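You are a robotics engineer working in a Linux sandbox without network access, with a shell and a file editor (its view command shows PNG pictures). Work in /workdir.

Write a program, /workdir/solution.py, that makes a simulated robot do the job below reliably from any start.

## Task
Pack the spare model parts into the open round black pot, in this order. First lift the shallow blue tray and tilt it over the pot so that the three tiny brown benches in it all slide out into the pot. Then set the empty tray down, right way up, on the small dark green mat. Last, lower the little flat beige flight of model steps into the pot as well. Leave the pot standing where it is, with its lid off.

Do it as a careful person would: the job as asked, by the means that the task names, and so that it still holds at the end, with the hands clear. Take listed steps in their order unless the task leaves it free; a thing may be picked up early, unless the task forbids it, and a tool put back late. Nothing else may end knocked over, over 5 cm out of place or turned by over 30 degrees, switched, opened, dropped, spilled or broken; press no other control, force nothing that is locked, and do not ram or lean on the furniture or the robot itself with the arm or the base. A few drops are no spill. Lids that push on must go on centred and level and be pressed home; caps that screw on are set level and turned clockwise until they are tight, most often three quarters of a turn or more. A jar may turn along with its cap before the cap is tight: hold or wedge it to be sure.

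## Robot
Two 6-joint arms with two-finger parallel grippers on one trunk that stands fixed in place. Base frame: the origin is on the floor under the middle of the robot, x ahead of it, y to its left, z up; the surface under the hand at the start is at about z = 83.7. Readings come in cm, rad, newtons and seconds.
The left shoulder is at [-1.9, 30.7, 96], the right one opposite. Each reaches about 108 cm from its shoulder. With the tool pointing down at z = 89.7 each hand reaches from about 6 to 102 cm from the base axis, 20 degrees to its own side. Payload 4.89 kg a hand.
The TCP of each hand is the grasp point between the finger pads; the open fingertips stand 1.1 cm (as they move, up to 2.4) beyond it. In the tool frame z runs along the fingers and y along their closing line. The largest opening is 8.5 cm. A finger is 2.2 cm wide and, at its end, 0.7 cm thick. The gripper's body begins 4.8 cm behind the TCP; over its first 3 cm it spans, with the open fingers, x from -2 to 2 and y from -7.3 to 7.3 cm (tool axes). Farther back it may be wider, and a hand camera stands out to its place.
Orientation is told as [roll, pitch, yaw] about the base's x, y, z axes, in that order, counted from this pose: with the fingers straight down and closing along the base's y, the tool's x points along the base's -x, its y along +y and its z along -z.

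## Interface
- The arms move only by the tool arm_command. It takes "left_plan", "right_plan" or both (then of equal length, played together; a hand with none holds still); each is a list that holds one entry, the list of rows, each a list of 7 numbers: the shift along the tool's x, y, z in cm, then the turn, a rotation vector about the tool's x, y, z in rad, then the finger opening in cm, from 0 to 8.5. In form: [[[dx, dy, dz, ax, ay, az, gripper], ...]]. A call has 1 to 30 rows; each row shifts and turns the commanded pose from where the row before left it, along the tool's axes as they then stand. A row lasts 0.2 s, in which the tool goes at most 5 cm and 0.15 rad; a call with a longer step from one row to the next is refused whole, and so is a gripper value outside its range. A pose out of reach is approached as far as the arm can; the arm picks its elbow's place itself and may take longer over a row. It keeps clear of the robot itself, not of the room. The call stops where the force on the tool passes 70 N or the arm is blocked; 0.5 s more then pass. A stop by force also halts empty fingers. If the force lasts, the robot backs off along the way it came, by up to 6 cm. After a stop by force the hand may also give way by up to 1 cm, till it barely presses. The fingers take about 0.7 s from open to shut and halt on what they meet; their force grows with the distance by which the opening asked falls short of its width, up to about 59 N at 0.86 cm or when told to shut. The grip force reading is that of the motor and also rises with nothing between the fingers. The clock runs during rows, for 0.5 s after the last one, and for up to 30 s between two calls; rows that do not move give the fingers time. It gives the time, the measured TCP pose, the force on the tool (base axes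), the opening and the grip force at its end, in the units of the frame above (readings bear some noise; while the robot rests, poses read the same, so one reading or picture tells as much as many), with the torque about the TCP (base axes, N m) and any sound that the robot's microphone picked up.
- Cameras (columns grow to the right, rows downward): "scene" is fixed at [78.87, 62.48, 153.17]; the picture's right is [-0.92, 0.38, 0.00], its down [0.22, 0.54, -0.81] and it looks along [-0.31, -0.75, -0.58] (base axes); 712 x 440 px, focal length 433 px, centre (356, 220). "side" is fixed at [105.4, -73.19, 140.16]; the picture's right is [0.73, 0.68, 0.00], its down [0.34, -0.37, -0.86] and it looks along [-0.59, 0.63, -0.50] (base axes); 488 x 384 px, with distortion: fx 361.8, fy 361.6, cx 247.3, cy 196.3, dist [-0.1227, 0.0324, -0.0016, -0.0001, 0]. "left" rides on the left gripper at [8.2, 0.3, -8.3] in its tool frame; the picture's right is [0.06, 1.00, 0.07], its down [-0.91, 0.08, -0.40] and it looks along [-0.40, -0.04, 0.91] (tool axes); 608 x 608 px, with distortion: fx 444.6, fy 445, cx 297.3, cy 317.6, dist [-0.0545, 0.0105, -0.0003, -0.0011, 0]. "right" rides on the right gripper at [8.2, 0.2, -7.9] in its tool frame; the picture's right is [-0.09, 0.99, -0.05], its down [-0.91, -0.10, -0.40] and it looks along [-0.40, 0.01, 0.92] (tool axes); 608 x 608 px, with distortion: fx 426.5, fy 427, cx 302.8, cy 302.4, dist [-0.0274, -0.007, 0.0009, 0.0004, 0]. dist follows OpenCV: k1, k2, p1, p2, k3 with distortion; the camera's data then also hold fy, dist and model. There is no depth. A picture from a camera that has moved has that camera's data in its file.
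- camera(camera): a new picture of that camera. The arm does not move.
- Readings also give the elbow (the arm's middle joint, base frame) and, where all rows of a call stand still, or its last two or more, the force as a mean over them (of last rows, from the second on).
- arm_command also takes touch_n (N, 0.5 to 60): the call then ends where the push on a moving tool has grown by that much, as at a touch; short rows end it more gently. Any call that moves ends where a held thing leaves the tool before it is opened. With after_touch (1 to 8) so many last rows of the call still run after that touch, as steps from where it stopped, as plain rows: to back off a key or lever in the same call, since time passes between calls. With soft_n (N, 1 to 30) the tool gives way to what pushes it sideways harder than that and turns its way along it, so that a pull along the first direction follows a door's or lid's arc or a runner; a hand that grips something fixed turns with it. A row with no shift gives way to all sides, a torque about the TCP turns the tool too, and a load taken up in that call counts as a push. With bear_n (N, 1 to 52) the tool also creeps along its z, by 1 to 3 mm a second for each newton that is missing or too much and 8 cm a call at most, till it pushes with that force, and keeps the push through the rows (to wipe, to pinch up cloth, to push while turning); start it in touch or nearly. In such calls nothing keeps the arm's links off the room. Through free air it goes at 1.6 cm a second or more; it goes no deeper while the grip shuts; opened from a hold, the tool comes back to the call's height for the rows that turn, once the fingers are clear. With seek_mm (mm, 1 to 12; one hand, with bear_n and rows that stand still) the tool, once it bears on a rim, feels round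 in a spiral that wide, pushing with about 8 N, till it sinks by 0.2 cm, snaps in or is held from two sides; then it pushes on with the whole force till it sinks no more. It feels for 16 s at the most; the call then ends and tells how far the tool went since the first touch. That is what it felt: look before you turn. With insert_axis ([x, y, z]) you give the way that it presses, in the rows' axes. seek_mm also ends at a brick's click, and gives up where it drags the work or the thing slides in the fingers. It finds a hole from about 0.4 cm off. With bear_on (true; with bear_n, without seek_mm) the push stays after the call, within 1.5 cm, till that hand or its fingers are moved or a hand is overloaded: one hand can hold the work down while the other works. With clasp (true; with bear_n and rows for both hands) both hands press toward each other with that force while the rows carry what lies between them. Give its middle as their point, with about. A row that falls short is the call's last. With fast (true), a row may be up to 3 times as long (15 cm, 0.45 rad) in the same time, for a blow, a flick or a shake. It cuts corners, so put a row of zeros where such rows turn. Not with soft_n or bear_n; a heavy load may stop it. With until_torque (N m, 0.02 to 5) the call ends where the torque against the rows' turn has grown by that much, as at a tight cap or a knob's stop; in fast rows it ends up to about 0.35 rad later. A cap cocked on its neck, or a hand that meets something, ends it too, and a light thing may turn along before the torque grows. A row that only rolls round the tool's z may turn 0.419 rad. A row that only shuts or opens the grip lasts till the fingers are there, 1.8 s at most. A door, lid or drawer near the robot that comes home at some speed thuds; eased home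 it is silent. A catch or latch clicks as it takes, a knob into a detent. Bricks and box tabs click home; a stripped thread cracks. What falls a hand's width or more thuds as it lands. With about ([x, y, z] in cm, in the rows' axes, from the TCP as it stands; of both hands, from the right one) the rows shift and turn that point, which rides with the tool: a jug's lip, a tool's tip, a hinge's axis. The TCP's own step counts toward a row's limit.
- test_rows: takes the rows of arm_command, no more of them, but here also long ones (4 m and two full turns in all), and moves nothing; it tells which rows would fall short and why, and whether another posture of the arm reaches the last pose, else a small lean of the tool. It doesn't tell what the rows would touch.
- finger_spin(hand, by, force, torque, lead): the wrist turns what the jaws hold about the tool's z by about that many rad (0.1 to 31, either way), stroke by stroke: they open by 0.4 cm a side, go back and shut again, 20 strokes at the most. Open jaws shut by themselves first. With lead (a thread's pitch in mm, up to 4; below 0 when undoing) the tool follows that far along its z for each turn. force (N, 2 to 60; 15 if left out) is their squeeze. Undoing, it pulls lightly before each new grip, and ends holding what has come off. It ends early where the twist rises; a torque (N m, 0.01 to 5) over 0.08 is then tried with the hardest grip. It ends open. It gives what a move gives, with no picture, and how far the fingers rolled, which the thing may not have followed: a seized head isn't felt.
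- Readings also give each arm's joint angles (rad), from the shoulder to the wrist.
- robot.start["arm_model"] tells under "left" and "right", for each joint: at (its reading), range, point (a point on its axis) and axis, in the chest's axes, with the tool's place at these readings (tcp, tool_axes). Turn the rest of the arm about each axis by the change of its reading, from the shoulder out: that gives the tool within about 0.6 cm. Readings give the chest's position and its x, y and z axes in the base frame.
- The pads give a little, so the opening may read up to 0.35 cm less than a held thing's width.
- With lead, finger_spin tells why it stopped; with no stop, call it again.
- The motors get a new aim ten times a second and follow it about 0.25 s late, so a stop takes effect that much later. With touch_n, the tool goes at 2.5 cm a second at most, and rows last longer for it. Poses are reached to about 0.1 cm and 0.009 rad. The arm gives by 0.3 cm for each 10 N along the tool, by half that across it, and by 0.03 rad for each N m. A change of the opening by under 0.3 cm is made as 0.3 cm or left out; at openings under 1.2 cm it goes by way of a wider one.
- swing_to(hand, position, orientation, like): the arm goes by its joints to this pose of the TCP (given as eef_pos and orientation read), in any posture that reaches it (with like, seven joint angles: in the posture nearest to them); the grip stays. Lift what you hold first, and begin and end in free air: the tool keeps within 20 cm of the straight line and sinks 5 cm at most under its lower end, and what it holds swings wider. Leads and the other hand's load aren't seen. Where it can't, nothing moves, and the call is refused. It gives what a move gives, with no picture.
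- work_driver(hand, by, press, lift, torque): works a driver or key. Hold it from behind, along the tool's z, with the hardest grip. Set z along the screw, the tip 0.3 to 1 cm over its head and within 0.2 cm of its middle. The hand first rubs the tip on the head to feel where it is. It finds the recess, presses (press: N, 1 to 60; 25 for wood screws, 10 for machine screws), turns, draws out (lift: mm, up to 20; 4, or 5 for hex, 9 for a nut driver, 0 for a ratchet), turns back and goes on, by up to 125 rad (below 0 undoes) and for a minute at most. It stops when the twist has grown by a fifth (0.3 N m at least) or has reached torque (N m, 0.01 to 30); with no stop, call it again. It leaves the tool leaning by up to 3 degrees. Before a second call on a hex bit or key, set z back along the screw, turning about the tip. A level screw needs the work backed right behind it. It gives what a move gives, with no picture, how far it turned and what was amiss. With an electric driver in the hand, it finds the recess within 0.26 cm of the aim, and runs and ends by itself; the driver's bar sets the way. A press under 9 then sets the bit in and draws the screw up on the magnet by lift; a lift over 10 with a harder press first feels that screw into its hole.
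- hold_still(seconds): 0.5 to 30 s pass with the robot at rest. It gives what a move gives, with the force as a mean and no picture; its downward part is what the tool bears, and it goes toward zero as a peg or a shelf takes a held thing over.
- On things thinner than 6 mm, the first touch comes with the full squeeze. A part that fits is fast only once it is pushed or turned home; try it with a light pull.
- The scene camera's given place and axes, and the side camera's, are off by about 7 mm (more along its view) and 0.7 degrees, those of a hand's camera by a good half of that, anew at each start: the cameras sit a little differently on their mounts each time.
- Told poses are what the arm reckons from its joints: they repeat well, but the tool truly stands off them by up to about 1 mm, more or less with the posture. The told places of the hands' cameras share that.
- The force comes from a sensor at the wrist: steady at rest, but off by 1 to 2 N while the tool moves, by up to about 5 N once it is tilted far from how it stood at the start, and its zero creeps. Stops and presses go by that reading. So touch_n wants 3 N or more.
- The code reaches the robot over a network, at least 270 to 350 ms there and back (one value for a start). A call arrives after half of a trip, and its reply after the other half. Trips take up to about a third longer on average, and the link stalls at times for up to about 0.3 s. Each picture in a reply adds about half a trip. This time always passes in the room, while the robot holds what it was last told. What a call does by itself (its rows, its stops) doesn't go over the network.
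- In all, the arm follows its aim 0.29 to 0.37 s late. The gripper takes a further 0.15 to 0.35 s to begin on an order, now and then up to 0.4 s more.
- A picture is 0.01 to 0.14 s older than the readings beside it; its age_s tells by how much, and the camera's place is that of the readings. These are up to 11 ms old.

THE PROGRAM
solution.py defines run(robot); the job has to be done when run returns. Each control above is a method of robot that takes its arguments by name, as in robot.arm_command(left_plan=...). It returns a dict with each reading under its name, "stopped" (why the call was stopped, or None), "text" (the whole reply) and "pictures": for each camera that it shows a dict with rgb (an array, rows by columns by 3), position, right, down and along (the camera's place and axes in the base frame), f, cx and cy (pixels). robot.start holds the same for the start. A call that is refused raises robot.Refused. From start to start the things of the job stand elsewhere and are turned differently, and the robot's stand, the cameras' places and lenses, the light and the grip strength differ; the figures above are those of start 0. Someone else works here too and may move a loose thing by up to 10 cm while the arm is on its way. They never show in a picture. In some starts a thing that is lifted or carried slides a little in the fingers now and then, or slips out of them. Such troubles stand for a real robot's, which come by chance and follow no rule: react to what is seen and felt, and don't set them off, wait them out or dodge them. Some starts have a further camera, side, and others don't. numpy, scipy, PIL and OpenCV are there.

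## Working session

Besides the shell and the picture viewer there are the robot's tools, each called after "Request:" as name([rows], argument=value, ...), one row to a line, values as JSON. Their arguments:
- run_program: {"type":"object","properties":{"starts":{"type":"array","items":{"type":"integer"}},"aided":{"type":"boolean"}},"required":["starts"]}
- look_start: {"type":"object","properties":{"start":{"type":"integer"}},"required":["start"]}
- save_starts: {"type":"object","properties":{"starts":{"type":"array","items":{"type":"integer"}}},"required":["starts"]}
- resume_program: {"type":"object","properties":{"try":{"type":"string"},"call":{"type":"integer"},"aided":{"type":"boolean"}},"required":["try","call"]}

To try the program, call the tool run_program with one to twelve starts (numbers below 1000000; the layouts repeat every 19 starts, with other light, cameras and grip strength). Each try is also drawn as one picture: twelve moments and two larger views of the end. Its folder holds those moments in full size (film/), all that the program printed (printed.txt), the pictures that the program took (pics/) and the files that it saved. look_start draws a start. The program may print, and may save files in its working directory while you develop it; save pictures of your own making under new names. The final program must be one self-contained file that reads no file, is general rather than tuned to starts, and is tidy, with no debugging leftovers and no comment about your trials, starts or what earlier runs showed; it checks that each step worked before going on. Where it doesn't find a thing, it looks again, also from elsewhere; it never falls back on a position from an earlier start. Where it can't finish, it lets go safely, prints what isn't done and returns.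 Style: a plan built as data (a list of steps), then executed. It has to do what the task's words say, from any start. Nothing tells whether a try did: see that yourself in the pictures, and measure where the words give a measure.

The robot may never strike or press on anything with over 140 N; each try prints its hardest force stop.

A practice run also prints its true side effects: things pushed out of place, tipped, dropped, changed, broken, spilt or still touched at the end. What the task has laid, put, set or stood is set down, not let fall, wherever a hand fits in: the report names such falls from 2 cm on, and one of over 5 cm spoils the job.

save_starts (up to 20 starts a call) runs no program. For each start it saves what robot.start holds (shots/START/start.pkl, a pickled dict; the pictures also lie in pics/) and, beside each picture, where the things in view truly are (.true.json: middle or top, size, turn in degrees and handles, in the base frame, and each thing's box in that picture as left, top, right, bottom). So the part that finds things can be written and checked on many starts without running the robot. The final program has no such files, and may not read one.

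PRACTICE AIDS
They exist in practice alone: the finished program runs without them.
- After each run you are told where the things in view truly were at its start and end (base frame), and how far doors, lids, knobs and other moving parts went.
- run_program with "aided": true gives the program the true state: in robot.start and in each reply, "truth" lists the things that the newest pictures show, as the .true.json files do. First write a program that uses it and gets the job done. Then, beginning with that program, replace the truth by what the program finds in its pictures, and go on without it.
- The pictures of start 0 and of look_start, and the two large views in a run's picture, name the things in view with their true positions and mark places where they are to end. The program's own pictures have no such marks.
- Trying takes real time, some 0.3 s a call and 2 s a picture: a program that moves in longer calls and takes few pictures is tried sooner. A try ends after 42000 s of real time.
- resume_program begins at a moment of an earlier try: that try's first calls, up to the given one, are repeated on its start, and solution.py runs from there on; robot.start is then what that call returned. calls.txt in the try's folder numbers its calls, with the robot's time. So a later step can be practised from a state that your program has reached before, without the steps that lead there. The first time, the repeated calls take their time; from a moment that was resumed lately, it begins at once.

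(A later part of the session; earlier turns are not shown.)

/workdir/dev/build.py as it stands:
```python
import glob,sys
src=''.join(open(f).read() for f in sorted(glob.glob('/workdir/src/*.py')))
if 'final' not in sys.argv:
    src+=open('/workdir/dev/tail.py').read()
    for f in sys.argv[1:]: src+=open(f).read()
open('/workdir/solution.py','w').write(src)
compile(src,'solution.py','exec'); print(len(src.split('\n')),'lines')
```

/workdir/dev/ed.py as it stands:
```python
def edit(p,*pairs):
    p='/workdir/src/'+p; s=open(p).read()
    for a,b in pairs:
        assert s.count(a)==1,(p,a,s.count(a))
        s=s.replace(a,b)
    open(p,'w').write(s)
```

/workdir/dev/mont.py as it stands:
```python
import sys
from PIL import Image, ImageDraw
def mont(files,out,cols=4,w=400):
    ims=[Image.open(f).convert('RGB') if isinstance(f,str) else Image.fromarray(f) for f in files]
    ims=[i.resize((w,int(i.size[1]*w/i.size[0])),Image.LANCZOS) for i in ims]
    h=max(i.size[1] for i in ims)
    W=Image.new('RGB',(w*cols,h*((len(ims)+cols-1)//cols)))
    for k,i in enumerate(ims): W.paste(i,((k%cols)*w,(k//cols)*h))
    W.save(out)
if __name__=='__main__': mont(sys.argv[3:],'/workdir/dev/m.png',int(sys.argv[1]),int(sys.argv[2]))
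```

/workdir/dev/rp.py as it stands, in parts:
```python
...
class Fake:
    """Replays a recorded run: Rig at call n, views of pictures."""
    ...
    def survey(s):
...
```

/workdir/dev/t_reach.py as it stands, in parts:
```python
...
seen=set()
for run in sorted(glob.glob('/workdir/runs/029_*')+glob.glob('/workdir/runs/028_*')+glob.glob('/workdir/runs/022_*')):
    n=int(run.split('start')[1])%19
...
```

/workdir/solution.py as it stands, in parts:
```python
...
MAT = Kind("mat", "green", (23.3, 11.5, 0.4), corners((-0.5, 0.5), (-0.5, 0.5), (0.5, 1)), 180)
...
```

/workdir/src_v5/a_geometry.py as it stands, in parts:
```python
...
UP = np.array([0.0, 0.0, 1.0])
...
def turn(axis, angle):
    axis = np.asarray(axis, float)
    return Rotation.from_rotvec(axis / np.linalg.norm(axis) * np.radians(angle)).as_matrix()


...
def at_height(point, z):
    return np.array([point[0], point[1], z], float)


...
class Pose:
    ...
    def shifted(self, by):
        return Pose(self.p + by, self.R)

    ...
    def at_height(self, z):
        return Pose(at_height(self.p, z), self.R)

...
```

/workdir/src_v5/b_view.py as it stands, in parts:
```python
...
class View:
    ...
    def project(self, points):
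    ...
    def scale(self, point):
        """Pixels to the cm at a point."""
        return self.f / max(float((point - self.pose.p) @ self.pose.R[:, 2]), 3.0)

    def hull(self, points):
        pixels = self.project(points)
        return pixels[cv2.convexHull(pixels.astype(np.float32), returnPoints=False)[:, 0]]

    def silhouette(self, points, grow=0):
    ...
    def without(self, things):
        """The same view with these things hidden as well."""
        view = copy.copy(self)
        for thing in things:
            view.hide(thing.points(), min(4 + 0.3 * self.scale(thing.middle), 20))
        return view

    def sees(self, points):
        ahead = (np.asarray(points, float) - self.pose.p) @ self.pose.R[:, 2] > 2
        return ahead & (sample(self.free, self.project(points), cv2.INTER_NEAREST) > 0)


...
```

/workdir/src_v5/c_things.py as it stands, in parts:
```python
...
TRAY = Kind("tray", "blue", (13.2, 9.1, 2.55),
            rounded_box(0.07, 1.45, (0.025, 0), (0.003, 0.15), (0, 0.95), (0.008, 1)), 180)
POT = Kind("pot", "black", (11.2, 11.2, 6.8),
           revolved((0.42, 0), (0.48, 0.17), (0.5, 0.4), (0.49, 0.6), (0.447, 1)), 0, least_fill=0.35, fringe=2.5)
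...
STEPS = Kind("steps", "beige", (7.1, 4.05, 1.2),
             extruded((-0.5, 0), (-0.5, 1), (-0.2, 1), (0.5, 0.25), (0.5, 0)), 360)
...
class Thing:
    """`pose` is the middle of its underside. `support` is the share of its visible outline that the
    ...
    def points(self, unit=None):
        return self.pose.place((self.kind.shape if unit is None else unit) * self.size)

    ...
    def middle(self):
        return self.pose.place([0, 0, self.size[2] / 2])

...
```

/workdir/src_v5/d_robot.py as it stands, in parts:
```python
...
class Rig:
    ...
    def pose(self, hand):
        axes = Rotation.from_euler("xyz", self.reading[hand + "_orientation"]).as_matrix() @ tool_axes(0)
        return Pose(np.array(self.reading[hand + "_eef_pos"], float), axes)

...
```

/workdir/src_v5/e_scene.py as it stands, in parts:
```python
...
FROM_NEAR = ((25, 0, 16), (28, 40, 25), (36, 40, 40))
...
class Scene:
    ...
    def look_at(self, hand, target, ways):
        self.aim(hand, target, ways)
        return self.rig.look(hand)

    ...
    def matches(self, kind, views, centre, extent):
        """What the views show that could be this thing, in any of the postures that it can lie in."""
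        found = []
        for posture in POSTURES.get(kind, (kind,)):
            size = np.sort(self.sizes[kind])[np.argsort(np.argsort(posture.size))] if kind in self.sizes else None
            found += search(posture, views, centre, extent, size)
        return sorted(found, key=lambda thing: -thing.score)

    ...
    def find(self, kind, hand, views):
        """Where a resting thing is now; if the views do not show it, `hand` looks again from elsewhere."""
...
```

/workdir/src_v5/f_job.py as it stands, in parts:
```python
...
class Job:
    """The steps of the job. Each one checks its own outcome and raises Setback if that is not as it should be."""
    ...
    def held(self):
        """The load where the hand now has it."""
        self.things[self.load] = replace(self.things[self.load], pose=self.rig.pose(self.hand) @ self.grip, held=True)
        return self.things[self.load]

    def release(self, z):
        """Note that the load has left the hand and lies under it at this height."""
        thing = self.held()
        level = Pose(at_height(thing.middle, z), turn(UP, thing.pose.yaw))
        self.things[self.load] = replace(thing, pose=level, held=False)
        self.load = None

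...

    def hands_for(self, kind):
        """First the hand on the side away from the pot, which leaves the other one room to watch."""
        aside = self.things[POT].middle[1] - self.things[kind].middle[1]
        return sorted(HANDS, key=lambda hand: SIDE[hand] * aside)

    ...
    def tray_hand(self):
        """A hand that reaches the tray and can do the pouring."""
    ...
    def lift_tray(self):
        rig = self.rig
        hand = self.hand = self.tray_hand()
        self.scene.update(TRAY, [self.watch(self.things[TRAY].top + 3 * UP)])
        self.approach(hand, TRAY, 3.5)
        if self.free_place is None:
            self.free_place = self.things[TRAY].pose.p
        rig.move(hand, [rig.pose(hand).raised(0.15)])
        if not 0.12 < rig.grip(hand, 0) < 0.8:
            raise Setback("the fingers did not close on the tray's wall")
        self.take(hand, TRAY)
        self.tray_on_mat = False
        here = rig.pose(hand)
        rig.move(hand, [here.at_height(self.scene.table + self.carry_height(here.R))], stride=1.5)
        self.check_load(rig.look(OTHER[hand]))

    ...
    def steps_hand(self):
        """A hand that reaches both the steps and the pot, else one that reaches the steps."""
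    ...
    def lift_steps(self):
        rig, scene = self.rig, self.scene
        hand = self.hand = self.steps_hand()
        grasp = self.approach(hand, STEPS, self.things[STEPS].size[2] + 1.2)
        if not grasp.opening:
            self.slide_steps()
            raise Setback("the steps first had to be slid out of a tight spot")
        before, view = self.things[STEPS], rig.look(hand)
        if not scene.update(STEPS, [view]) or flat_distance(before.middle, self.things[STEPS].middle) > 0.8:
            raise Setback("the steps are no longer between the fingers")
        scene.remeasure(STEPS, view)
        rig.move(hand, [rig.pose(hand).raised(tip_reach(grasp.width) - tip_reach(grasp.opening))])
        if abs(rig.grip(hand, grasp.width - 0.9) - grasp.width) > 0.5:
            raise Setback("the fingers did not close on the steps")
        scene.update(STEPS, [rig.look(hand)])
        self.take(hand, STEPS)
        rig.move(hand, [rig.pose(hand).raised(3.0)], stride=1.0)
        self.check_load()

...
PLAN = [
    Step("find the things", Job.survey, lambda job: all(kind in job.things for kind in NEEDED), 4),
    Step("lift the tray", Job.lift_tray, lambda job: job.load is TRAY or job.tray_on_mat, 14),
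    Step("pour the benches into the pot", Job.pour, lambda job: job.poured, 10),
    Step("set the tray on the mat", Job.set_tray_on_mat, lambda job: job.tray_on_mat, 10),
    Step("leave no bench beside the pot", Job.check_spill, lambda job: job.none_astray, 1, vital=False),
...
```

View /workdir/dev/m.png

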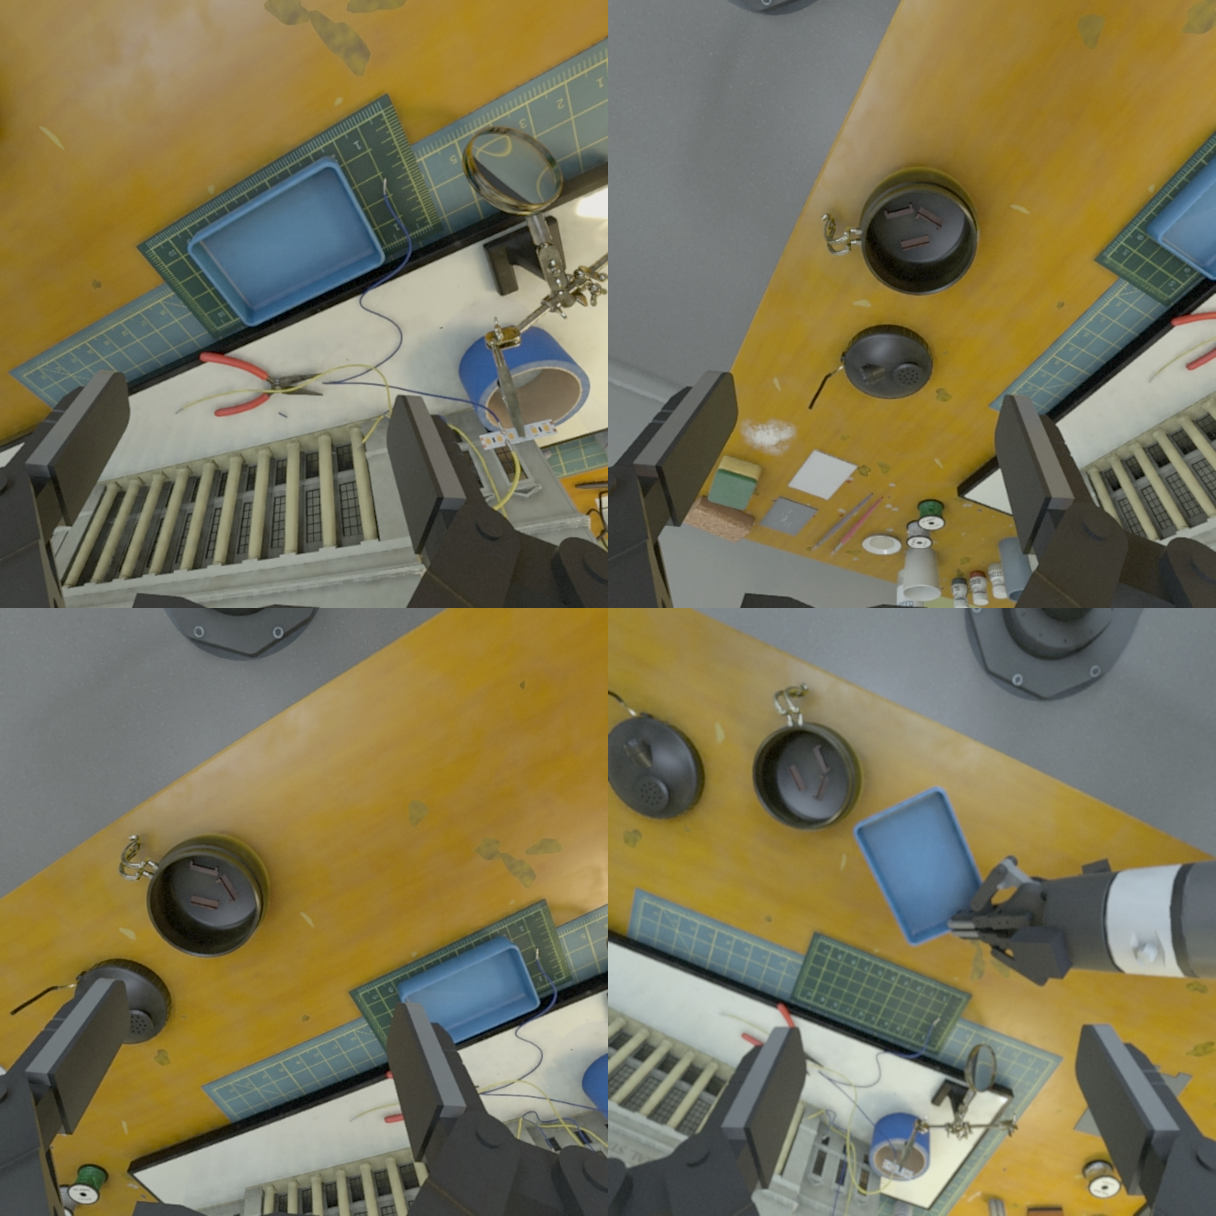

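```bash
cd /workdir/dev && python3 - <<'E'
from ed import edit
edit('f_job.py',
('''        """Note that the load has left the hand and lies under it at this height."""
        thing = self.held()
        level = Pose(at_height(thing.middle, z), turn(UP, thing.pose.yaw))
        self.things[self.load] = replace(thing, pose=level, held=False)
''','''        """Note that the load has left the hand and, though not yet seen there, should lie under it at this height."""
        thing = self.held()
        level = Pose(at_height(thing.middle, z), turn(UP, thing.pose.yaw))
        self.things[self.load] = Thing(thing.kind, level, thing.size)
'''),
('''    def hands_for(self, kind):
''','''    def locate(self, kind):
        """Look for a thing that has not been seen since it left the hand."""
        if not self.things[kind].sure:
            self.scene.find(kind, self.hand, [self.scene.look_at(self.hand, self.things[kind].middle, FROM_NEAR)])

    def hands_for(self, kind):
'''),
('''        rig = self.rig
        hand = self.hand = self.tray_hand()
''','''        rig = self.rig
        self.locate(TRAY)
        hand = self.hand = self.tray_hand()
'''),
('''        hand = self.hand = self.steps_hand()
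''','''        self.locate(STEPS)
        hand = self.hand = self.steps_hand()
'''))
E
cat > x_93.py <<'E'

_sv = Job.survey
def _sv2(job):
    first = not job.things
    _sv(job)
    if first:
        job.poured = job.tray_on_mat = job.none_astray = job.steps_in_pot = job.steps_fell = True
        job.free_place = np.array([59.1, 4.6, job.scene.table]); job.hand = 'left'
        st = job.things[STEPS]
        job.things[STEPS] = Thing(st.kind, job.things[POT].pose.shifted(np.array([0, 2., 0])), st.size)
PLAN[0] = replace(PLAN[0], act=_sv2)
E
cd .. && python3 dev/build.py dev/x_93.py && awk 'length>120' src/*.py
```

```text
1684 lines
```

Request:
resume_program(try="040_start93", call=171)

```text
start 93: the program ran to its end; ended at 848 s after 302 calls; force stops 0; side effects: model entrance steps was let fall 5 cm into its place; picture: runs/041_start93/film.png
truly, at the start (base frame, cm): parts tray middle [59.1, 4.6, 78.8], turned -88.0 degrees; airbrush cleaning pot middle [63.5, -16.6, 80.7], turned 128.0 degrees; model waiting bench middle [57.8, 4.5, 78.5], turned -88.0 degrees; model waiting bench middle [60.4, 4.6, 78.5], turned -88.0 degrees; model waiting bench middle [59.1, 4.6, 78.5], turned -88.0 degrees; small craft mat middle [78.9, -1.4, 77.9], turned -88.0 degrees; model entrance steps middle [59.2, 32.3, 78.1], turned 101.0 degrees; cleaning pot lid middle [63.1, -34.8, 81.8], turned -88.0 degrees
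truly, at the end (base frame, cm): parts tray middle [78.8, -1.3, 79.1], turned -88.0 degrees; airbrush cleaning pot middle [63.5, -16.6, 80.7], turned 128.0 degrees; model waiting bench middle [64.5, -18.6, 78.3], turned 111.0 degrees; model waiting bench middle [61.7, -17.8, 78.3], turned -138.0 degrees; model waiting bench middle [60.4, -15.9, 78.3], turned 88.0 degrees; small craft mat middle [78.9, -1.4, 77.9], turned -88.0 degrees; model entrance steps middle [65.1, -1.4, 77.9], turned -136.0 degrees; cleaning pot lid middle [63.1, -34.8, 81.8], turned -88.0 degrees
truly, parts that move: magnifier turns from -5 (shut) to 95 (open) degrees: -0.2 at the start, -0.3 to -0.2 on the way, -0.3 at the end; magnifier wing nut turns from -180 (shut) to 90 (open) degrees: 0 at the start, 0 to 0 on the way, 0 at the end; clip arm turns from -60 (shut) to 60 (open) degrees: -0 at the start, -0 to -0 on the way, -0 at the end; spare-clamp wing nut turns from -180 (shut) to 90 (open) degrees: 0 at the start, 0 to 0 on the way, 0 at the end; crocodile clip turns from 0 (shut) to 26 (open) degrees: -0.1 at the start, -0.1 to -0.1 on the way, -0.1 at the end; stand cross bar turns from -60 (shut) to 60 (open) degrees: 0 at the start, 0 to 0 on the way, 0 at the end; clip wing nut turns from -180 (shut) to 90 (open) degrees: 0 at the start, 0 to 0 on the way, 0 at the end; bar wing nut turns from -180 (shut) to 90 (open) degrees: 0 at the start, 0 to 0 on the way, 0 at the end
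find the things: not found: mat
find the things: not found: mat
find the things: not found: mat
find the things: not found: mat
not done: find the things; lift the tray; pour the benches into the pot; set the tray on the mat; leave no bench beside the pot; lift the steps; lower the steps into the pot; check the result
```

```bash
cd /workdir && cat > dev/x_93.py <<'E'

_sv = Job.survey
def _sv2(job):
    first = not job.things
    if first:
        job.things[MAT] = Thing(MAT, Pose(np.array([78.9, -1.4, 77.5]), turn(UP, -88)), np.array([21.5, 10.5, .4]))
        job.scene.sizes[MAT] = job.things[MAT].size
    _sv(job)
    if first:
        job.poured = job.tray_on_mat = job.none_astray = job.steps_in_pot = job.steps_fell = True
        job.free_place = np.array([59.1, 4.6, job.scene.table]); job.hand = 'left'
        st = job.things[STEPS]
        job.things[STEPS] = Thing(st.kind, job.things[POT].pose.shifted(np.array([0, 2., 0])), st.size)
PLAN[0] = replace(PLAN[0], act=_sv2)
E
python3 dev/build.py dev/x_93.py
```

```text
1687 lines
```

Request:
resume_program(try="040_start93", call=171)

```text
start 93: the program ran to its end; ended at 425 s after 63 calls; force stops 0; side effects: none; picture: runs/042_start93/film.png
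truly, at the start (base frame, cm): parts tray middle [59.1, 4.6, 78.8], turned -88.0 degrees; airbrush cleaning pot middle [63.5, -16.6, 80.7], turned 128.0 degrees; model waiting bench middle [57.8, 4.5, 78.5], turned -88.0 degrees; model waiting bench middle [60.4, 4.6, 78.5], turned -88.0 degrees; model waiting bench middle [59.1, 4.6, 78.5], turned -88.0 degrees; small craft mat middle [78.9, -1.4, 77.9], turned -88.0 degrees; model entrance steps middle [59.2, 32.3, 78.1], turned 101.0 degrees; cleaning pot lid middle [63.1, -34.8, 81.8], turned -88.0 degrees
truly, at the end (base frame, cm): parts tray middle [78.8, -1.3, 79.1], turned -88.0 degrees; airbrush cleaning pot middle [63.5, -16.6, 80.7], turned 128.0 degrees; model waiting bench middle [60.4, -15.9, 78.3], turned 88.0 degrees; small craft mat middle [78.9, -1.4, 77.9], turned -88.0 degrees; model entrance steps middle [61.4, -17.3, 79.0], turned 154.0 degrees; cleaning pot lid middle [63.1, -34.8, 81.8], turned -88.0 degrees
truly, parts that move: magnifier turns from -5 (shut) to 95 (open) degrees: -0.3 at the start, -0.3 to -0.3 on the way, -0.3 at the end; magnifier wing nut turns from -180 (shut) to 90 (open) degrees: 0 at the start, 0 to 0 on the way, 0 at the end; stand cross bar turns from -60 (shut) to 60 (open) degrees: 0 at the start, 0 to 0 on the way, 0 at the end; clip arm turns from -60 (shut) to 60 (open) degrees: -0 at the start, -0 to -0 on the way, -0 at the end; clip wing nut turns from -180 (shut) to 90 (open) degrees: 0 at the start, 0 to 0 on the way, 0 at the end; bar wing nut turns from -180 (shut) to 90 (open) degrees: 0 at the start, 0 to 0 on the way, 0 at the end; pliers handle turns from 0 (shut) to 50 (open) degrees: 34 at the start, 34 to 34 on the way, 34 at the end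; spare-clamp wing nut turns from -180 (shut) to 90 (open) degrees: 0 at the start, 0 to 0 on the way, 0 at the end
check the result: the steps are not to be seen in the pot
done
```

```bash
cd /workdir && cut -c1-190 runs/042_start93/log.txt | grep -v ' pic ' | head -80
```

```text
== find the things
   [3] t309 left 10 [ 66.01  20.96 108.14] [ 0.  5. -0.] F [ 0.4  0.3 -0.9] gap 8.51  
   [3] t309 right 10 [ 65.36 -21.18 107.18] [-1. 14.  0.] F [ 0.5 -0.1 -0.6] gap 8.51  
   [6] t313 left 9 [ 61.98  12.56 106.67] [  0. -13.  65.] F [ 0.6  1.2 -1.1] gap 8.51  
   [6] t313 right 9 [ 62.21 -29.95 105.74] [ 0. -5. 65.] F [-0.7  0.6 -0.7] gap 8.51  
   [9] t317 left 9 [ 50.85  21.17 104.09] [  0. -25.  -0.] F [ 0.9 -0.2 -1.3] gap 8.51  
   [9] t317 right 9 [ 50.65 -21.42 103.08] [  0. -17.   0.] F [-1.   0.7  0.1] gap 8.51  
   [12] t321 left 9 [ 62.11  29.56 106.67] [ -0. -13. -65.] F [ 0.1 -0.3 -0.6] gap 8.51  
   [12] t321 right 9 [ 61.62 -12.28 105.74] [ -0.  -5. -65.] F [-0.9 -0.2 -0.4] gap 8.51  
 table 77.67
  mat p[78.9 -1.4 77.7] yaw -88.0 tilt 0.0 size[21.5 10.5  0.4] sup 0.00 fill 0.00 seen 0.00
  tray p[78.85 -1.32 79.08] yaw -87.9 tilt 0.0 size[12.25  8.32  2.82] sup 0.84 fill 0.98 seen 6.13
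  pot p[ 62.04 -17.74  80.76] yaw 0.0 tilt 0.0 size[10.33 10.33  6.19] sup 0.91 fill 0.97 seen 4.96
  steps p[65.2  -1.52 78.3 ] yaw -135.8 tilt 0.0 size[6.49 3.69 1.28] sup 0.94 fill 1.00 seen 7.98
  lid p[ 63.98 -34.75  79.35] yaw 0.0 tilt 0.0 size[10.26 10.26  3.37] sup 0.93 fill 0.97 seen 5.32
== check the result
   [15] t330 left 14 [ 39.95  41.93 113.61] [-0. -0.  0.] F [ 0.4  0.4 -0.7] gap 8.51  
 rest left
   [17] t334 right 14 [ 65.98 -18.12  97.49] [ 0. 21. -0.] F [ 0.4 -0.2 -0.9] gap 8.51  
 update True pot p[ 62.04 -17.76  80.76] yaw 0.0 tilt 0.0 size[10.33 10.33  6.19] sup 0.96 fill 0.87 seen 1.00
 steps_in False
   [20] t338 right 10 [ 59.86 -19.24 113.52] [-0.  9. 30.] F [ 0.3 -0.4 -0.7] gap 8.51  
 update True pot p[ 62.11 -17.71  80.76] yaw 0.0 tilt 0.0 size[10.33 10.33  6.19] sup 0.98 fill 0.98 seen 1.00
 steps_in False
PRINT check the result: the steps are not to be seen in the pot
   [22] t340 right 2 [ 59.87 -19.25 113.51] [-0. 10. 30.] F [ 0.2 -0.6 -0.5] gap 8.51  
   [23] t342 right 1 [ 59.87 -19.25 113.51] [-0. 10. 30.] F [ 0.3 -0.3 -0.3] gap 8.51  
== lift the steps
   [25] t345 right 10 [ 62.55 -16.04  93.42] [-0.  8.  0.] F [ 0.4 -1.  -0.5] gap 8.51  
 update True steps p[65.19 -1.54 78.3 ] yaw -135.9 tilt 0.0 size[6.49 3.69 1.28] sup 0.97 fill 1.00 seen 1.00
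   [28] t351 left 18 [63.3   0.28 96.86] [ -0. -10. -40.] F [-0.1  0.4 -0.8] gap 8.51  
 update True steps p[65.16 -1.51 78.3 ] yaw -136.1 tilt 0.0 size[6.49 3.69 1.28] sup 0.98 fill 1.00 seen 1.00
   [30] t356 right 14 [ 39.91 -42.07 113.52] [ 0. -0. -0.] F [ 0.   0.2 -0.1] gap 8.51  
 rest right
   [31] t360 left 17 [66.65 -0.09 82.25] [-0. -0. 44.] F [ 0.3  0.5 -0.6] gap 5.12  
 update True steps p[65.16 -1.5  78.3 ] yaw -136.1 tilt 0.0 size[6.49 3.69 1.28] sup 0.96 fill 1.00 seen 1.70
   [34] t363 left 2 [66.78 -0.05 81.8 ] [ 0. -0. 44.] F [ 0.5  0.1 -0.7] gap 5.12  
   [35] t366 left 13 [66.6  -0.04 79.69] [-0.  0. 44.] F [ 0.3  0.4 -0.2] gap 5.12 eft hand): the force on the tool changed b 
 update True steps p[65.16 -1.52 78.3 ] yaw -136.3 tilt 0.0 size[6.49 3.69 1.28] sup 0.95 fill 1.00 seen 0.82
   [37] t369 left 1 [66.6  -0.06 79.89] [-0.  0. 44.] F [ 0.3  0.3 -0.9] gap 5.12  
   [38] t371 left 2 [66.6  -0.06 79.9 ] [-0.  0. 44.] F [ 0.4  0.1 -0.7] gap 3.92  
 update True steps p[65.13 -1.59 78.3 ] yaw -136.5 tilt 0.0 size[6.42 3.73 1.27] sup 0.97 fill 1.00 seen 0.59
   [40] t373 left 3 [66.58 -0.04 82.91] [-0.  0. 44.] F [ 0.4  0.5 -1.1] gap 3.92  
 held moved [ 0.01  0.01 -0.04] 0.4deg steps p[65.12 -1.55 81.28] yaw -136.5 tilt 0.4 size[6.42 3.73 1.27] sup 0.97 fill 1.00 seen 0.59
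== lower the steps into the pot
   [43] t378 right 14 [ 56.35 -34.65 114.45] [  0. -17.  70.] F [-0.8  0.5 -0.3] gap 8.51  
 held moved [-0.01 -0.01  0.04] 0.4deg steps p[65.11 -1.56 81.3 ] yaw -136.5 tilt 0.8 size[6.42 3.73 1.27] sup 0.97 fill 1.00 seen 0.98
 update True pot p[ 62.06 -17.81  80.76] yaw 0.0 tilt 0.0 size[10.33 10.33  6.19] sup 0.95 fill 1.00 seen 1.00
   [46] t385 left 23 [ 63.64 -19.12  87.26] [  0.   0. -39.] F [ 0.3  0.8 -0.9] gap 3.89  
 held moved [ 0.02 -0.02  0.19] 2.0deg steps p[ 61.98 -17.86  85.87] yaw 140.4 tilt 1.1 size[6.42 3.73 1.27] sup 0.89 fill 1.00 seen 0.63
 update True pot p[ 62.11 -17.77  80.76] yaw 0.0 tilt 0.0 size[10.33 10.33  6.19] sup 0.89 fill 0.98 seen 1.28
   [49] t389 left 10 [ 62.61 -18.14  87.16] [ -0. -27. -39.] F [ 0.1 -0.9 -0.8] gap 3.89  
   [50] t393 left 17 [ 62.62 -18.14  82.62] [ -0. -27. -39.] F [-0.4 -0.7  0.4] gap 3.89 eft hand): the force on the tool changed b 
   [51] t396 left 12 [ 62.7  -18.28  82.2 ] [  0. -18. -39.] F [-0.3 -0.7 -0.5] gap 3.89 eft hand): the force on the tool changed b 
   [52] t398 left 4 [ 62.71 -18.28  82.3 ] [  0. -17. -39.] F [ 0.2 -0.1  1.2] gap 4.4  
   [53] t400 left 5 [ 62.71 -18.27  85.16] [  0. -17. -39.] F [-0.1 -0.5 -1. ] gap 4.4  
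   [54] t403 left 8 [ 62.73 -18.29  94.72] [  0. -17. -39.] F [-0.2  0.  -1. ] gap 4.4  
== check the result
   [55] t408 left 22 [ 40.01  41.99 113.56] [-0. -0.  0.] F [ 0.4  0.6 -0.9] gap 4.4  
 rest left
   [57] t413 right 14 [ 66.09 -18.15  97.42] [ 0. 21.  0.] F [ 0.9 -0.8 -0.8] gap 8.51  
 update True pot p[ 61.99 -17.74  80.76] yaw 0.0 tilt 0.0 size[10.33 10.33  6.19] sup 0.96 fill 0.64 seen 1.00
 steps_in True
   [60] t417 right 10 [78.65 -1.63 99.11] [-0.  9.  0.] F [ 0.2 -0.2 -0.8] gap 8.51  
 update True tray p[78.76 -1.4  79.08] yaw -87.8 tilt 0.0 size[12.25  8.32  2.82] sup 0.98 fill 1.00 seen 1.00
 update True mat p[78.88 -1.53 77.7 ] yaw -87.7 tilt 0.0 size[21.5 10.5  0.4] sup 0.82 fill 0.85 seen 0.79
 benches_in False
== draw the hands back
   [62] t420 left 6 [ 40.02  41.99 113.66] [-0.  0.  0.] F [ 0.   0.5 -0.7] gap 4.4  
 rest left
   [63] t425 right 22 [ 39.89 -42.07 113.38] [ 0. -0.  0.] F [-0.2  0.2 -0.9] gap 8.51  
 rest right
PRINT done
cpu 5.407263078000001
```

```bash
cd /workdir && python3 dev/build.py final && cat dev/rp.py dev/t_mat.py; nproc
```

```text
1611 lines
from off import *
class Fake:
    """Replays a recorded run: Rig at call n, views of pictures."""
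    def __init__(s,run):
        s.run=run; s.C=pickle.load(open(run+'/calls.pkl','rb')); s.files=dict(zip([n for n,c in enumerate(s.C) if c[0]=='camera'],[f for f in sorted(glob.glob(run+'/pics/*.png')) if '/000_' not in f])); s.start=s.reply(0); s.rig=Rig(s)
    def reply(s,n):
        o=dict(s.C[n][2]); o['pictures']={k:dict(p,rgb=cv2.imread(s.files.get(n,'%s/pics/000_%s.png'%(s.run,k)))[...,::-1]) for k,p in o['pictures'].items()}; return o
    def at(s,n):
        while s.C[n][0] in('camera','test'): n-=1
        s.rig.reading=s.C[n][2]; return s.rig
    def view(s,n):
        s.at(n); (k,p),=s.reply(n)['pictures'].items(); v=s.rig.view(k,p); v.tag=str(n); return v
    def survey(s):
        s.scene=Scene(s.at(0)); V=s.rig.first_views+[s.view(n) for n in list(s.files)[:8]]
        for v in V[:2]: v.tag='0'
        s.scene.measure(V); s.V=V
        for kind in (*NEEDED,LID):
            F=s.scene.matches(kind,V,np.array([66,0,s.scene.table]),(40,72))
            if F: s.scene.things[kind]=F[0]; s.scene.sizes[kind]=F[0].size
        return s.scene

def show(ims,cols=4,w=380): mont(ims,'/workdir/dev/m.png',cols,w)
from rp import *
import sys
f=Fake('/workdir/runs/'+sys.argv[1]); sc=f.survey()
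print(sc.table,f.rig.gains)
ims=[]
for v in f.V[2:6]:
    ims+= [v.rgb.copy(), np.repeat((v.maps['green']*255).astype(np.uint8)[...,None],3,2)]
show(ims,4,330)
g=np.array(MAT.size)
for p in candidates(MAT,g,f.V,np.array([66,0,sc.table]),(40,72),3):
    t=fit_either_way(Thing(MAT,p,g),f.V,UNMEASURED); print(t.middle,t.size,t.support,t.fill,t.seen)
2
```

```bash
cd /workdir/dev && cat off.py | head -20; cat > t_false.py <<'E'
from rp import *
import sys
for run in sorted(glob.glob('/workdir/runs/038_*')+glob.glob('/workdir/runs/029_*')+glob.glob('/workdir/runs/022_*')):
    f=Fake(run); sc=f.survey(); out=[]
    for kind in (STEPS,TRAY,POT):
        t=sc.things[kind]
        V=[v.without([replace(t,size=t.size+1.5)]) for v in f.V]
        F=sc.matches(kind,V,np.array([66,0,sc.table]),(40,72))
        out.append('%s true %.2f false %s'%(kind.name,t.score,['%.2f@%s'%(x.score,x.middle[:2].round(0)) for x in F[:2]]))
    print(run[-11:],' | '.join(out),flush=True)
E
timeout 560 python3 t_false.py
```

```text
import sys,glob,pickle,time,os
import numpy as np
src=''.join(open(f).read() for f in sorted(glob.glob('/workdir/src/*.py')))
open('/workdir/dev/_sol.py','w').write(src)
sys.path.insert(0,'/workdir/dev')
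from _sol import *
import _sol
from mont import mont
np.set_printoptions(precision=2,suppress=True,linewidth=200)
def toolpose(st,h): return Pose(np.array(st[h+'_eef_pos']),Rotation.from_euler('xyz',st[h+'_orientation']).as_matrix()@np.diag([-1.,1,-1]))
def mkview(d):
    v=View(d['cam'],d['pic']); v.tag=d['tag']; v.truth=d.get('truth'); v.state=d['state']
    for h in HANDS:
        T=toolpose(d['state'],h)
        for part in hand_parts(d['state'][h+'_finger_gap']): v.hide(T.place(part),22 if h==d['cam'] else 4)
    return v
def load(run):
    return [mkview(d) for d in pickle.load(open(run+'/data.pkl','rb'))]
def loadcal(run):
    V=load(run); fx,z=pickle.load(open('/workdir/dev/cal_'+os.path.basename(run)+'.pkl','rb'))
022_start40 steps true 0.97 false ['0.57@[ 56. -61.]', '0.56@[75. 28.]'] | tray true 0.87 false [] | pot true 0.73 false []
022_start41 steps true 0.93 false [] | tray true 0.85 false [] | pot true 0.92 false []
022_start42 steps true 0.91 false ['0.52@[ 60. -68.]', '0.43@[94. 62.]'] | tray true 0.90 false [] | pot true 0.74 false []
022_start43 steps true 0.87 false ['0.30@[ 46. -68.]'] | tray true 0.89 false [] | pot true 0.74 false ['0.49@[ 26. -21.]']
022_start44 steps true 0.94 false ['0.42@[106. -39.]', '0.39@[92. 65.]'] | tray true 0.91 false [] | pot true 0.84 false []
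022_start45 steps true 0.91 false ['0.70@[ 99. -67.]', '0.69@[ 96. -69.]'] | tray true 0.89 false [] | pot true 0.86 false []
022_start46 steps true 0.93 false ['0.59@[105. -58.]', '0.54@[105.   0.]'] | tray true 0.90 false [] | pot true 0.77 false []
022_start47 steps true 0.88 false ['0.71@[107. -43.]', '0.64@[105. -55.]'] | tray true 0.88 false [] | pot true 0.91 false []
022_start48 steps true 0.86 false ['0.41@[99. 49.]', '0.29@[109. -40.]'] | tray true 0.90 false [] | pot true 0.93 false []
022_start49 steps true 0.92 false ['0.58@[103. -52.]', '0.56@[103. -52.]'] | tray true 0.86 false [] | pot true 0.93 false []
022_start50 steps true 0.83 false ['0.32@[96. 45.]', '0.29@[100.  37.]'] | tray true 0.89 false [] | pot true 0.83 false []
022_start51 steps true 0.93 false ['0.82@[ 58. -72.]', '0.49@[100.  48.]'] | tray true 0.90 false [] | pot true 0.88 false []
029_start52 steps true 0.93 false ['0.55@[ 59. -66.]', '0.42@[ 58. -65.]'] | tray true 0.90 false [] | pot true 0.85 false []
029_start53 steps true 0.89 false ['0.58@[79. 39.]', '0.51@[87. 40.]'] | tray true 0.89 false [] | pot true 0.84 false []
029_start54 steps true 0.87 false ['0.56@[ 54. -64.]', '0.56@[108. -43.]'] | tray true 0.91 false [] | pot true 0.69 false []
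029_start55 steps true 0.97 false ['0.63@[ 57. -56.]', '0.50@[84. 37.]'] | tray true 0.90 false [] | pot true 0.90 false []
029_start56 steps true 0.91 false ['0.63@[ 60. -66.]', '0.52@[ 59. -65.]'] | tray true 0.85 false [] | pot true 0.82 false []
029_start57 steps true 0.95 false ['0.50@[107.  39.]', '0.40@[107. -45.]'] | tray true 0.90 false [] | pot true 0.87 false []
029_start58 steps true 0.96 false ['0.66@[ 65. -55.]', '0.50@[ 95. -71.]'] | tray true 0.91 false [] | pot true 0.85 false []
029_start59 steps true 0.98 false ['0.58@[ 56. -61.]', '0.50@[84. 31.]'] | tray true 0.91 false [] | pot true 0.70 false []
029_start61 steps true 0.76 false ['0.42@[ 60. -66.]'] | tray true 0.90 false [] | pot true 0.84 false []
029_start62 steps true 0.94 false ['0.59@[ 47. -72.]', '0.49@[102. -49.]'] | tray true 0.90 false [] | pot true 0.83 false []
029_start63 steps true 0.96 false ['0.42@[86. 64.]', '0.42@[92. 65.]'] | tray true 0.90 false [] | pot true 0.84 false []
029_start64 steps true 0.87 false ['0.72@[106. -43.]', '0.62@[108. -72.]'] | tray true 0.91 false [] | pot true 0.88 false []
038_start67 steps true 0.87 false ['0.38@[99. 50.]'] | tray true 0.89 false [] | pot true 0.93 false []
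038_start68 steps true 0.96 false ['0.55@[105. -46.]', '0.53@[92. 22.]'] | tray true 0.89 false [] | pot true 0.95 false []
038_start69 steps true 0.78 false ['0.65@[111. -48.]', '0.58@[108. -60.]'] | tray true 0.89 false [] | pot true 0.81 false ['0.68@[110.  78.]']
038_start70 steps true 0.94 false ['0.52@[ 57. -72.]', '0.41@[ 56. -71.]'] | tray true 0.86 false [] | pot true 0.93 false []
038_start71 steps true 0.91 false ['0.37@[ 58. -64.]'] | tray true 0.89 false [] | pot true 0.92 false []Traceback (most recent call last):
  File "/workdir/dev/t_false.py", line 6, in <module>
    t=sc.things[kind]
      ~~~~~~~~~^^^^^^
KeyError: Kind(name='steps', colour='beige', size=(7.1, 4.05, 1.2), shape=array([[-0.5 , -0.5 ,  0.  ],
       [-0.5 , -0.5 ,  1.  ],
       [-0.5 , -0.2 ,  1.  ],
       [-0.5 ,  0.5 ,  0.25],
       [-0.5 ,  0.5 ,  0.  ],
       [ 0.5 , -0.5 ,  0.  ],
       [ 0.5 , -0.5 ,  1.  ],
       [ 0.5 , -0.2 ,  1.  ],
       [ 0.5 ,  0.5 ,  0.25],
       [ 0.5 ,  0.5 ,  0.  ]]), symmetry=360, least_fill=0.55, fringe=0.0, likely=1.0)
```

```bash
cd /workdir/dev && cat > t_false2.py <<'E'
from rp import *
import sys
runs=[r for p in sys.argv[2:] for r in sorted(glob.glob('/workdir/runs/'+p+'_*')) if os.path.exists(r+'/calls.pkl')]
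res=[]
def surround(t,V):
    hits=[]
    for v in V:
        if not v.sees(t.middle[None])[0]: continue
        s=v.scale(t.middle)
        band=(v.silhouette(t.points(),max(1.2*s,5))>0)&(v.silhouette(t.points(),max(.35*s,2))==0)&(v.free>0)
        hits.append(v.maps['wood'][band])
    return float(np.concatenate(hits).mean()) if hits else 0
def crop(t,V):
    v=max([v for v in V if v.sees(t.middle[None])[0]] or V,key=lambda v:v.scale(t.middle))
    im=v.rgb.copy(); cv2.polylines(im,[v.hull(t.points()).round().astype(np.int32)],True,(255,0,0),1)
    return cv2.resize(cv2.getRectSubPix(im,(150,150),tuple(map(float,v.project(t.middle)))),(200,200))
for run in runs:
    try: f=Fake(run); sc=f.survey()
    except Exception as e: print(run,e); continue
    t=sc.things.get(STEPS); V=[v.without([replace(t,size=t.size+1.5)]) for v in f.V] if t else f.V
    c=np.array([66,0,sc.table])
    G=sc.matches(STEPS,V,c,(40,72)) if t else []
    sc.sizes.pop(STEPS,None)
    F=sc.matches(STEPS,V,c,(40,72))
    d=lambda x,V:'%.2f w%.2f n%.1f @%s %s'%(x.score,surround(x,V),x.seen,x.middle[:2].round(0),x.size.round(1))
    print(run[-11:],'T',t and d(t,f.V),'| U',[d(x,V) for x in F[:2]],'| K',[d(x,V) for x in G[:1]],flush=True)
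    res.append((run,t and (t.score,surround(t,f.V),t.size,sc.things[TRAY].size),[(x.score,surround(x,V),x.size,crop(x,V)) for x in F],[(x.score,surround(x,V),x.size,crop(x,V)) for x in G]))
pickle.dump(res,open('false_%s.pkl'%sys.argv[1],'wb'))
E
(timeout 560 python3 t_false2.py a 013 017 022 > fa.txt 2>&1 & timeout 560 python3 t_false2.py b 029 037 038 > fb.txt 2>&1; wait); cat fa.txt fb.txt | cut -c1-210
```

```text
013_start22 T 0.85 w0.85 n5.8 @[61. 17.] [7.4 4.2 1.3] | U ['0.62 w0.78 n1.0 @[ 60. -64.] [8.2 3.6 0.9]', '0.38 w0.74 n1.0 @[ 59. -63.] [8.2 1.3 3.4]'] | K ['0.61 w0.57 n2.5 @[86. 43.] [7.4 4.2 1.3]']
013_start23 T 0.93 w0.69 n4.2 @[45. 19.] [7.4 4.3 1.4] | U [] | K ['0.27 w0.19 n0.8 @[108. -57.] [7.4 1.4 4.3]']
013_start24 T 0.90 w0.81 n5.0 @[53. 24.] [7.3 4.1 1.3] | U [] | K ['0.49 w0.44 n4.8 @[86. 32.] [7.3 4.1 1.3]']
013_start25 T 0.93 w0.85 n4.0 @[49. 34.] [7.4 4.3 1.2] | U [] | K ['0.37 w0.00 n2.5 @[106. -39.] [7.4 1.2 4.3]']
013_start26 T 0.94 w0.74 n6.0 @[52. 17.] [7.2 4.1 1.3] | U ['0.35 w0.98 n0.5 @[ 45. -71.] [7.2 1.2 4.2]'] | K ['0.50 w0.00 n1.0 @[100. -76.] [7.2 1.3 4.1]']
013_start28 T 0.89 w1.00 n7.2 @[67. 15.] [7.4 4.1 1.2] | U [] | K ['0.63 w0.13 n0.9 @[107. -58.] [7.4 1.2 4.1]']
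013_start29 T 0.93 w0.95 n6.0 @[74. 21.] [7.5 4.3 1.2] | U [] | K []
013_start30 T 0.88 w0.98 n5.9 @[65. 27.] [6.4 3.7 1.2] | U ['0.59 w0.82 n1.3 @[ 59. -66.] [6.8 3.3 1.2]'] | K ['0.63 w0.82 n1.3 @[ 59. -66.] [6.4 3.7 1.2]']
017_start31 T 0.84 w1.00 n8.9 @[66.  9.] [7.3 4.3 1.2] | U [] | K ['0.53 w0.00 n0.8 @[ 98. -60.] [7.3 1.2 4.3]']
017_start32 T 0.88 w0.69 n5.0 @[53. 21.] [7.2 4.1 1.3] | U ['0.86 w0.00 n0.4 @[ 58. -72.] [6.5 4.1 0.9]', '0.63 w0.00 n0.4 @[106. -49.] [7.1 1.2 4. ]'] | K ['0.93 w0.00 n0.4 @[ 58. -73.] [7.2 4.1 1.3]']
017_start33 T 0.95 w0.93 n8.3 @[63. 14.] [7.1 4.1 1.4] | U ['0.57 w0.78 n1.0 @[ 59. -66.] [7.6 3.6 1.2]'] | K ['0.55 w0.72 n1.0 @[ 59. -66.] [7.1 4.1 1.4]']
017_start34 T 0.97 w1.00 n2.6 @[59. 50.] [7.2 4.3 1.3] | U [] | K ['0.46 w0.77 n1.0 @[ 64. -65.] [7.2 4.3 1.3]']
017_start35 T 0.83 w0.97 n9.9 @[74.  3.] [6.5 3.7 1.2] | U ['0.57 w0.79 n1.0 @[ 54. -64.] [6.9 3.6 1.7]'] | K ['0.58 w0.79 n1.0 @[ 54. -64.] [6.5 3.7 1.2]']
017_start36 T 0.91 w0.94 n5.0 @[59. 32.] [6.4 3.8 1.1] | U ['0.60 w0.84 n2.0 @[ 58. -56.] [6.9 3.7 1.1]'] | K ['0.61 w0.82 n2.0 @[ 58. -56.] [6.4 3.8 1.1]']
017_start37 T 0.95 w0.96 n8.6 @[71.  8.] [6.6 3.9 1.2] | U [] | K ['0.54 w0.00 n1.0 @[106. -46.] [6.6 1.2 3.9]']
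017_start38 T 0.93 w0.91 n5.1 @[60. 21.] [7.1 4.1 1.2] | U ['0.65 w0.00 n0.7 @[106. -54.] [6.8 1.4 4.1]'] | K ['0.66 w0.00 n0.4 @[105. -62.] [7.1 1.2 4.1]']
022_start40 T 0.97 w0.92 n5.0 @[49. 35.] [6.4 3.7 1. ] | U ['0.60 w0.52 n6.0 @[75. 29.] [7.4 4.  1.3]', '0.35 w0.57 n2.8 @[89. 48.] [7.4 1.2 3. ]'] | K ['0.57 w0.73 n2.4 @[ 56. -61.] [6.4 3.7 1. ]']
022_start41 T 0.93 w0.88 n6.1 @[61. 17.] [7.5 4.3 1.2] | U [] | K []
022_start42 T 0.91 w0.59 n5.1 @[45. 19.] [7.3 4.2 1.5] | U ['0.60 w0.76 n1.1 @[ 59. -68.] [8.2 3.8 1. ]', '0.51 w0.56 n2.5 @[94. 62.] [8.6 3.9 1.1]'] | K ['0.52 w0.72 n1.1 @[ 60. -68.] [7.3 4.2 1.5]']
022_start43 T 0.87 w0.80 n5.0 @[53. 24.] [7.3 4.1 1.5] | U [] | K ['0.30 w0.75 n1.1 @[ 46. -68.] [7.3 1.5 4.1]']
022_start44 T 0.94 w1.00 n3.4 @[49. 34.] [7.4 4.3 1.3] | U [] | K ['0.42 w0.00 n1.8 @[106. -39.] [7.4 1.3 4.3]']
022_start45 T 0.91 w0.74 n5.1 @[52. 17.] [7.2 4.1 1.2] | U [] | K ['0.70 w0.00 n0.7 @[ 99. -67.] [7.2 1.2 4.1]']
022_start46 T 0.93 w0.93 n5.0 @[70. 27.] [7.4 4.3 1.4] | U [] | K ['0.59 w0.00 n1.1 @[105. -58.] [7.4 1.4 4.3]']
022_start47 T 0.88 w1.00 n6.0 @[67. 15.] [7.4 4.1 1.2] | U [] | K ['0.71 w0.00 n0.8 @[107. -43.] [7.4 1.2 4.1]']
022_start48 T 0.86 w0.97 n7.2 @[74. 21.] [7.5 4.2 1.3] | U ['0.40 w0.96 n1.2 @[100.  49.] [8.  4.4 1.3]'] | K ['0.41 w0.95 n1.2 @[99. 49.] [7.5 4.2 1.3]']
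022_start49 T 0.92 w0.95 n5.5 @[65. 27.] [6.4 3.7 1.3] | U [] | K ['0.58 w0.00 n0.9 @[103. -52.] [6.4 1.3 3.7]']
022_start50 T 0.83 w1.00 n6.1 @[66.  9.] [7.4 4.3 1.2] | U [] | K ['0.32 w0.54 n1.0 @[96. 45.] [7.4 1.2 4.3]']
022_start51 T 0.93 w0.64 n5.0 @[53. 21.] [7.2 4.1 1.4] | U ['0.82 w0.00 n0.4 @[ 58. -73.] [7.5 4.1 1.3]'] | K ['0.82 w0.00 n0.4 @[ 58. -72.] [7.2 4.1 1.4]']
029_start52 T 0.93 w0.91 n7.8 @[63. 14.] [7.  4.1 1.5] | U ['0.58 w0.81 n1.0 @[ 59. -66.] [8.  3.6 1.2]'] | K ['0.55 w0.75 n1.0 @[ 59. -66.] [7.  4.1 1.5]']
029_start53 T 0.89 w1.00 n4.0 @[59. 50.] [7.4 4.5 1.4] | U ['0.59 w0.48 n5.0 @[80. 39.] [8.8 4.5 1.5]'] | K ['0.58 w0.50 n5.0 @[79. 39.] [7.4 4.5 1.4]']
029_start54 T 0.87 w0.93 n8.0 @[74.  3.] [6.6 3.8 1.1] | U ['0.55 w0.78 n1.0 @[ 54. -64.] [7.6 3.9 1.3]'] | K ['0.56 w0.65 n1.0 @[ 54. -64.] [6.6 3.8 1.1]']
029_start55 T 0.97 w0.91 n5.0 @[59. 32.] [6.5 3.8 1.1] | U ['0.60 w0.82 n0.7 @[ 57. -56.] [7.1 3.8 1.2]'] | K ['0.63 w0.82 n0.7 @[ 57. -56.] [6.5 3.8 1.1]']
029_start56 T 0.91 w0.97 n7.2 @[71.  8.] [6.5 3.8 1.2] | U ['0.58 w0.51 n6.0 @[82. 26.] [7.7 4.1 1.5]', '0.43 w0.82 n1.0 @[ 59. -65.] [7.4 1.1 3.9]'] | K ['0.63 w0.78 n1.0 @[ 60. -66.] [6.5 3.8 1.2]']
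029_start57 T 0.95 w0.95 n5.1 @[60. 21.] [7.1 4.1 1.3] | U ['0.41 w0.00 n0.9 @[107. -45.] [7.5 1.4 4.5]'] | K ['0.50 w0.66 n1.4 @[107.  39.] [7.1 4.1 1.3]']
029_start58 T 0.96 w0.90 n4.5 @[55. 35.] [6.7 3.9 1.3] | U ['0.66 w0.85 n1.6 @[ 65. -55.] [6.1 3.8 0.9]'] | K ['0.66 w0.87 n1.4 @[ 65. -55.] [6.7 3.9 1.3]']
029_start59 T 0.98 w1.00 n3.4 @[49. 35.] [6.4 3.6 1.2] | U ['0.53 w0.78 n1.3 @[ 55. -61.] [7.  3.5 1.6]'] | K ['0.58 w0.67 n1.3 @[ 56. -61.] [6.4 3.6 1.2]']
029_start61 T 0.76 w0.73 n4.2 @[45. 19.] [7.3 4.2 1.3] | U [] | K ['0.42 w0.98 n0.5 @[ 60. -66.] [7.3 1.3 4.2]']
029_start62 T 0.94 w0.86 n5.2 @[52. 24.] [7.3 4.1 1.4] | U [] | K ['0.59 w0.00 n0.4 @[ 47. -72.] [7.3 4.1 1.4]']
029_start63 T 0.96 w0.90 n4.7 @[49. 34.] [7.4 4.3 1.2] | U [] | K ['0.42 w0.57 n3.0 @[86. 64.] [7.4 4.3 1.2]']bash:  8549 Killed                     timeout 560 python3 t_false2.py b 029 037 038 > fb.txt 2>&1
```

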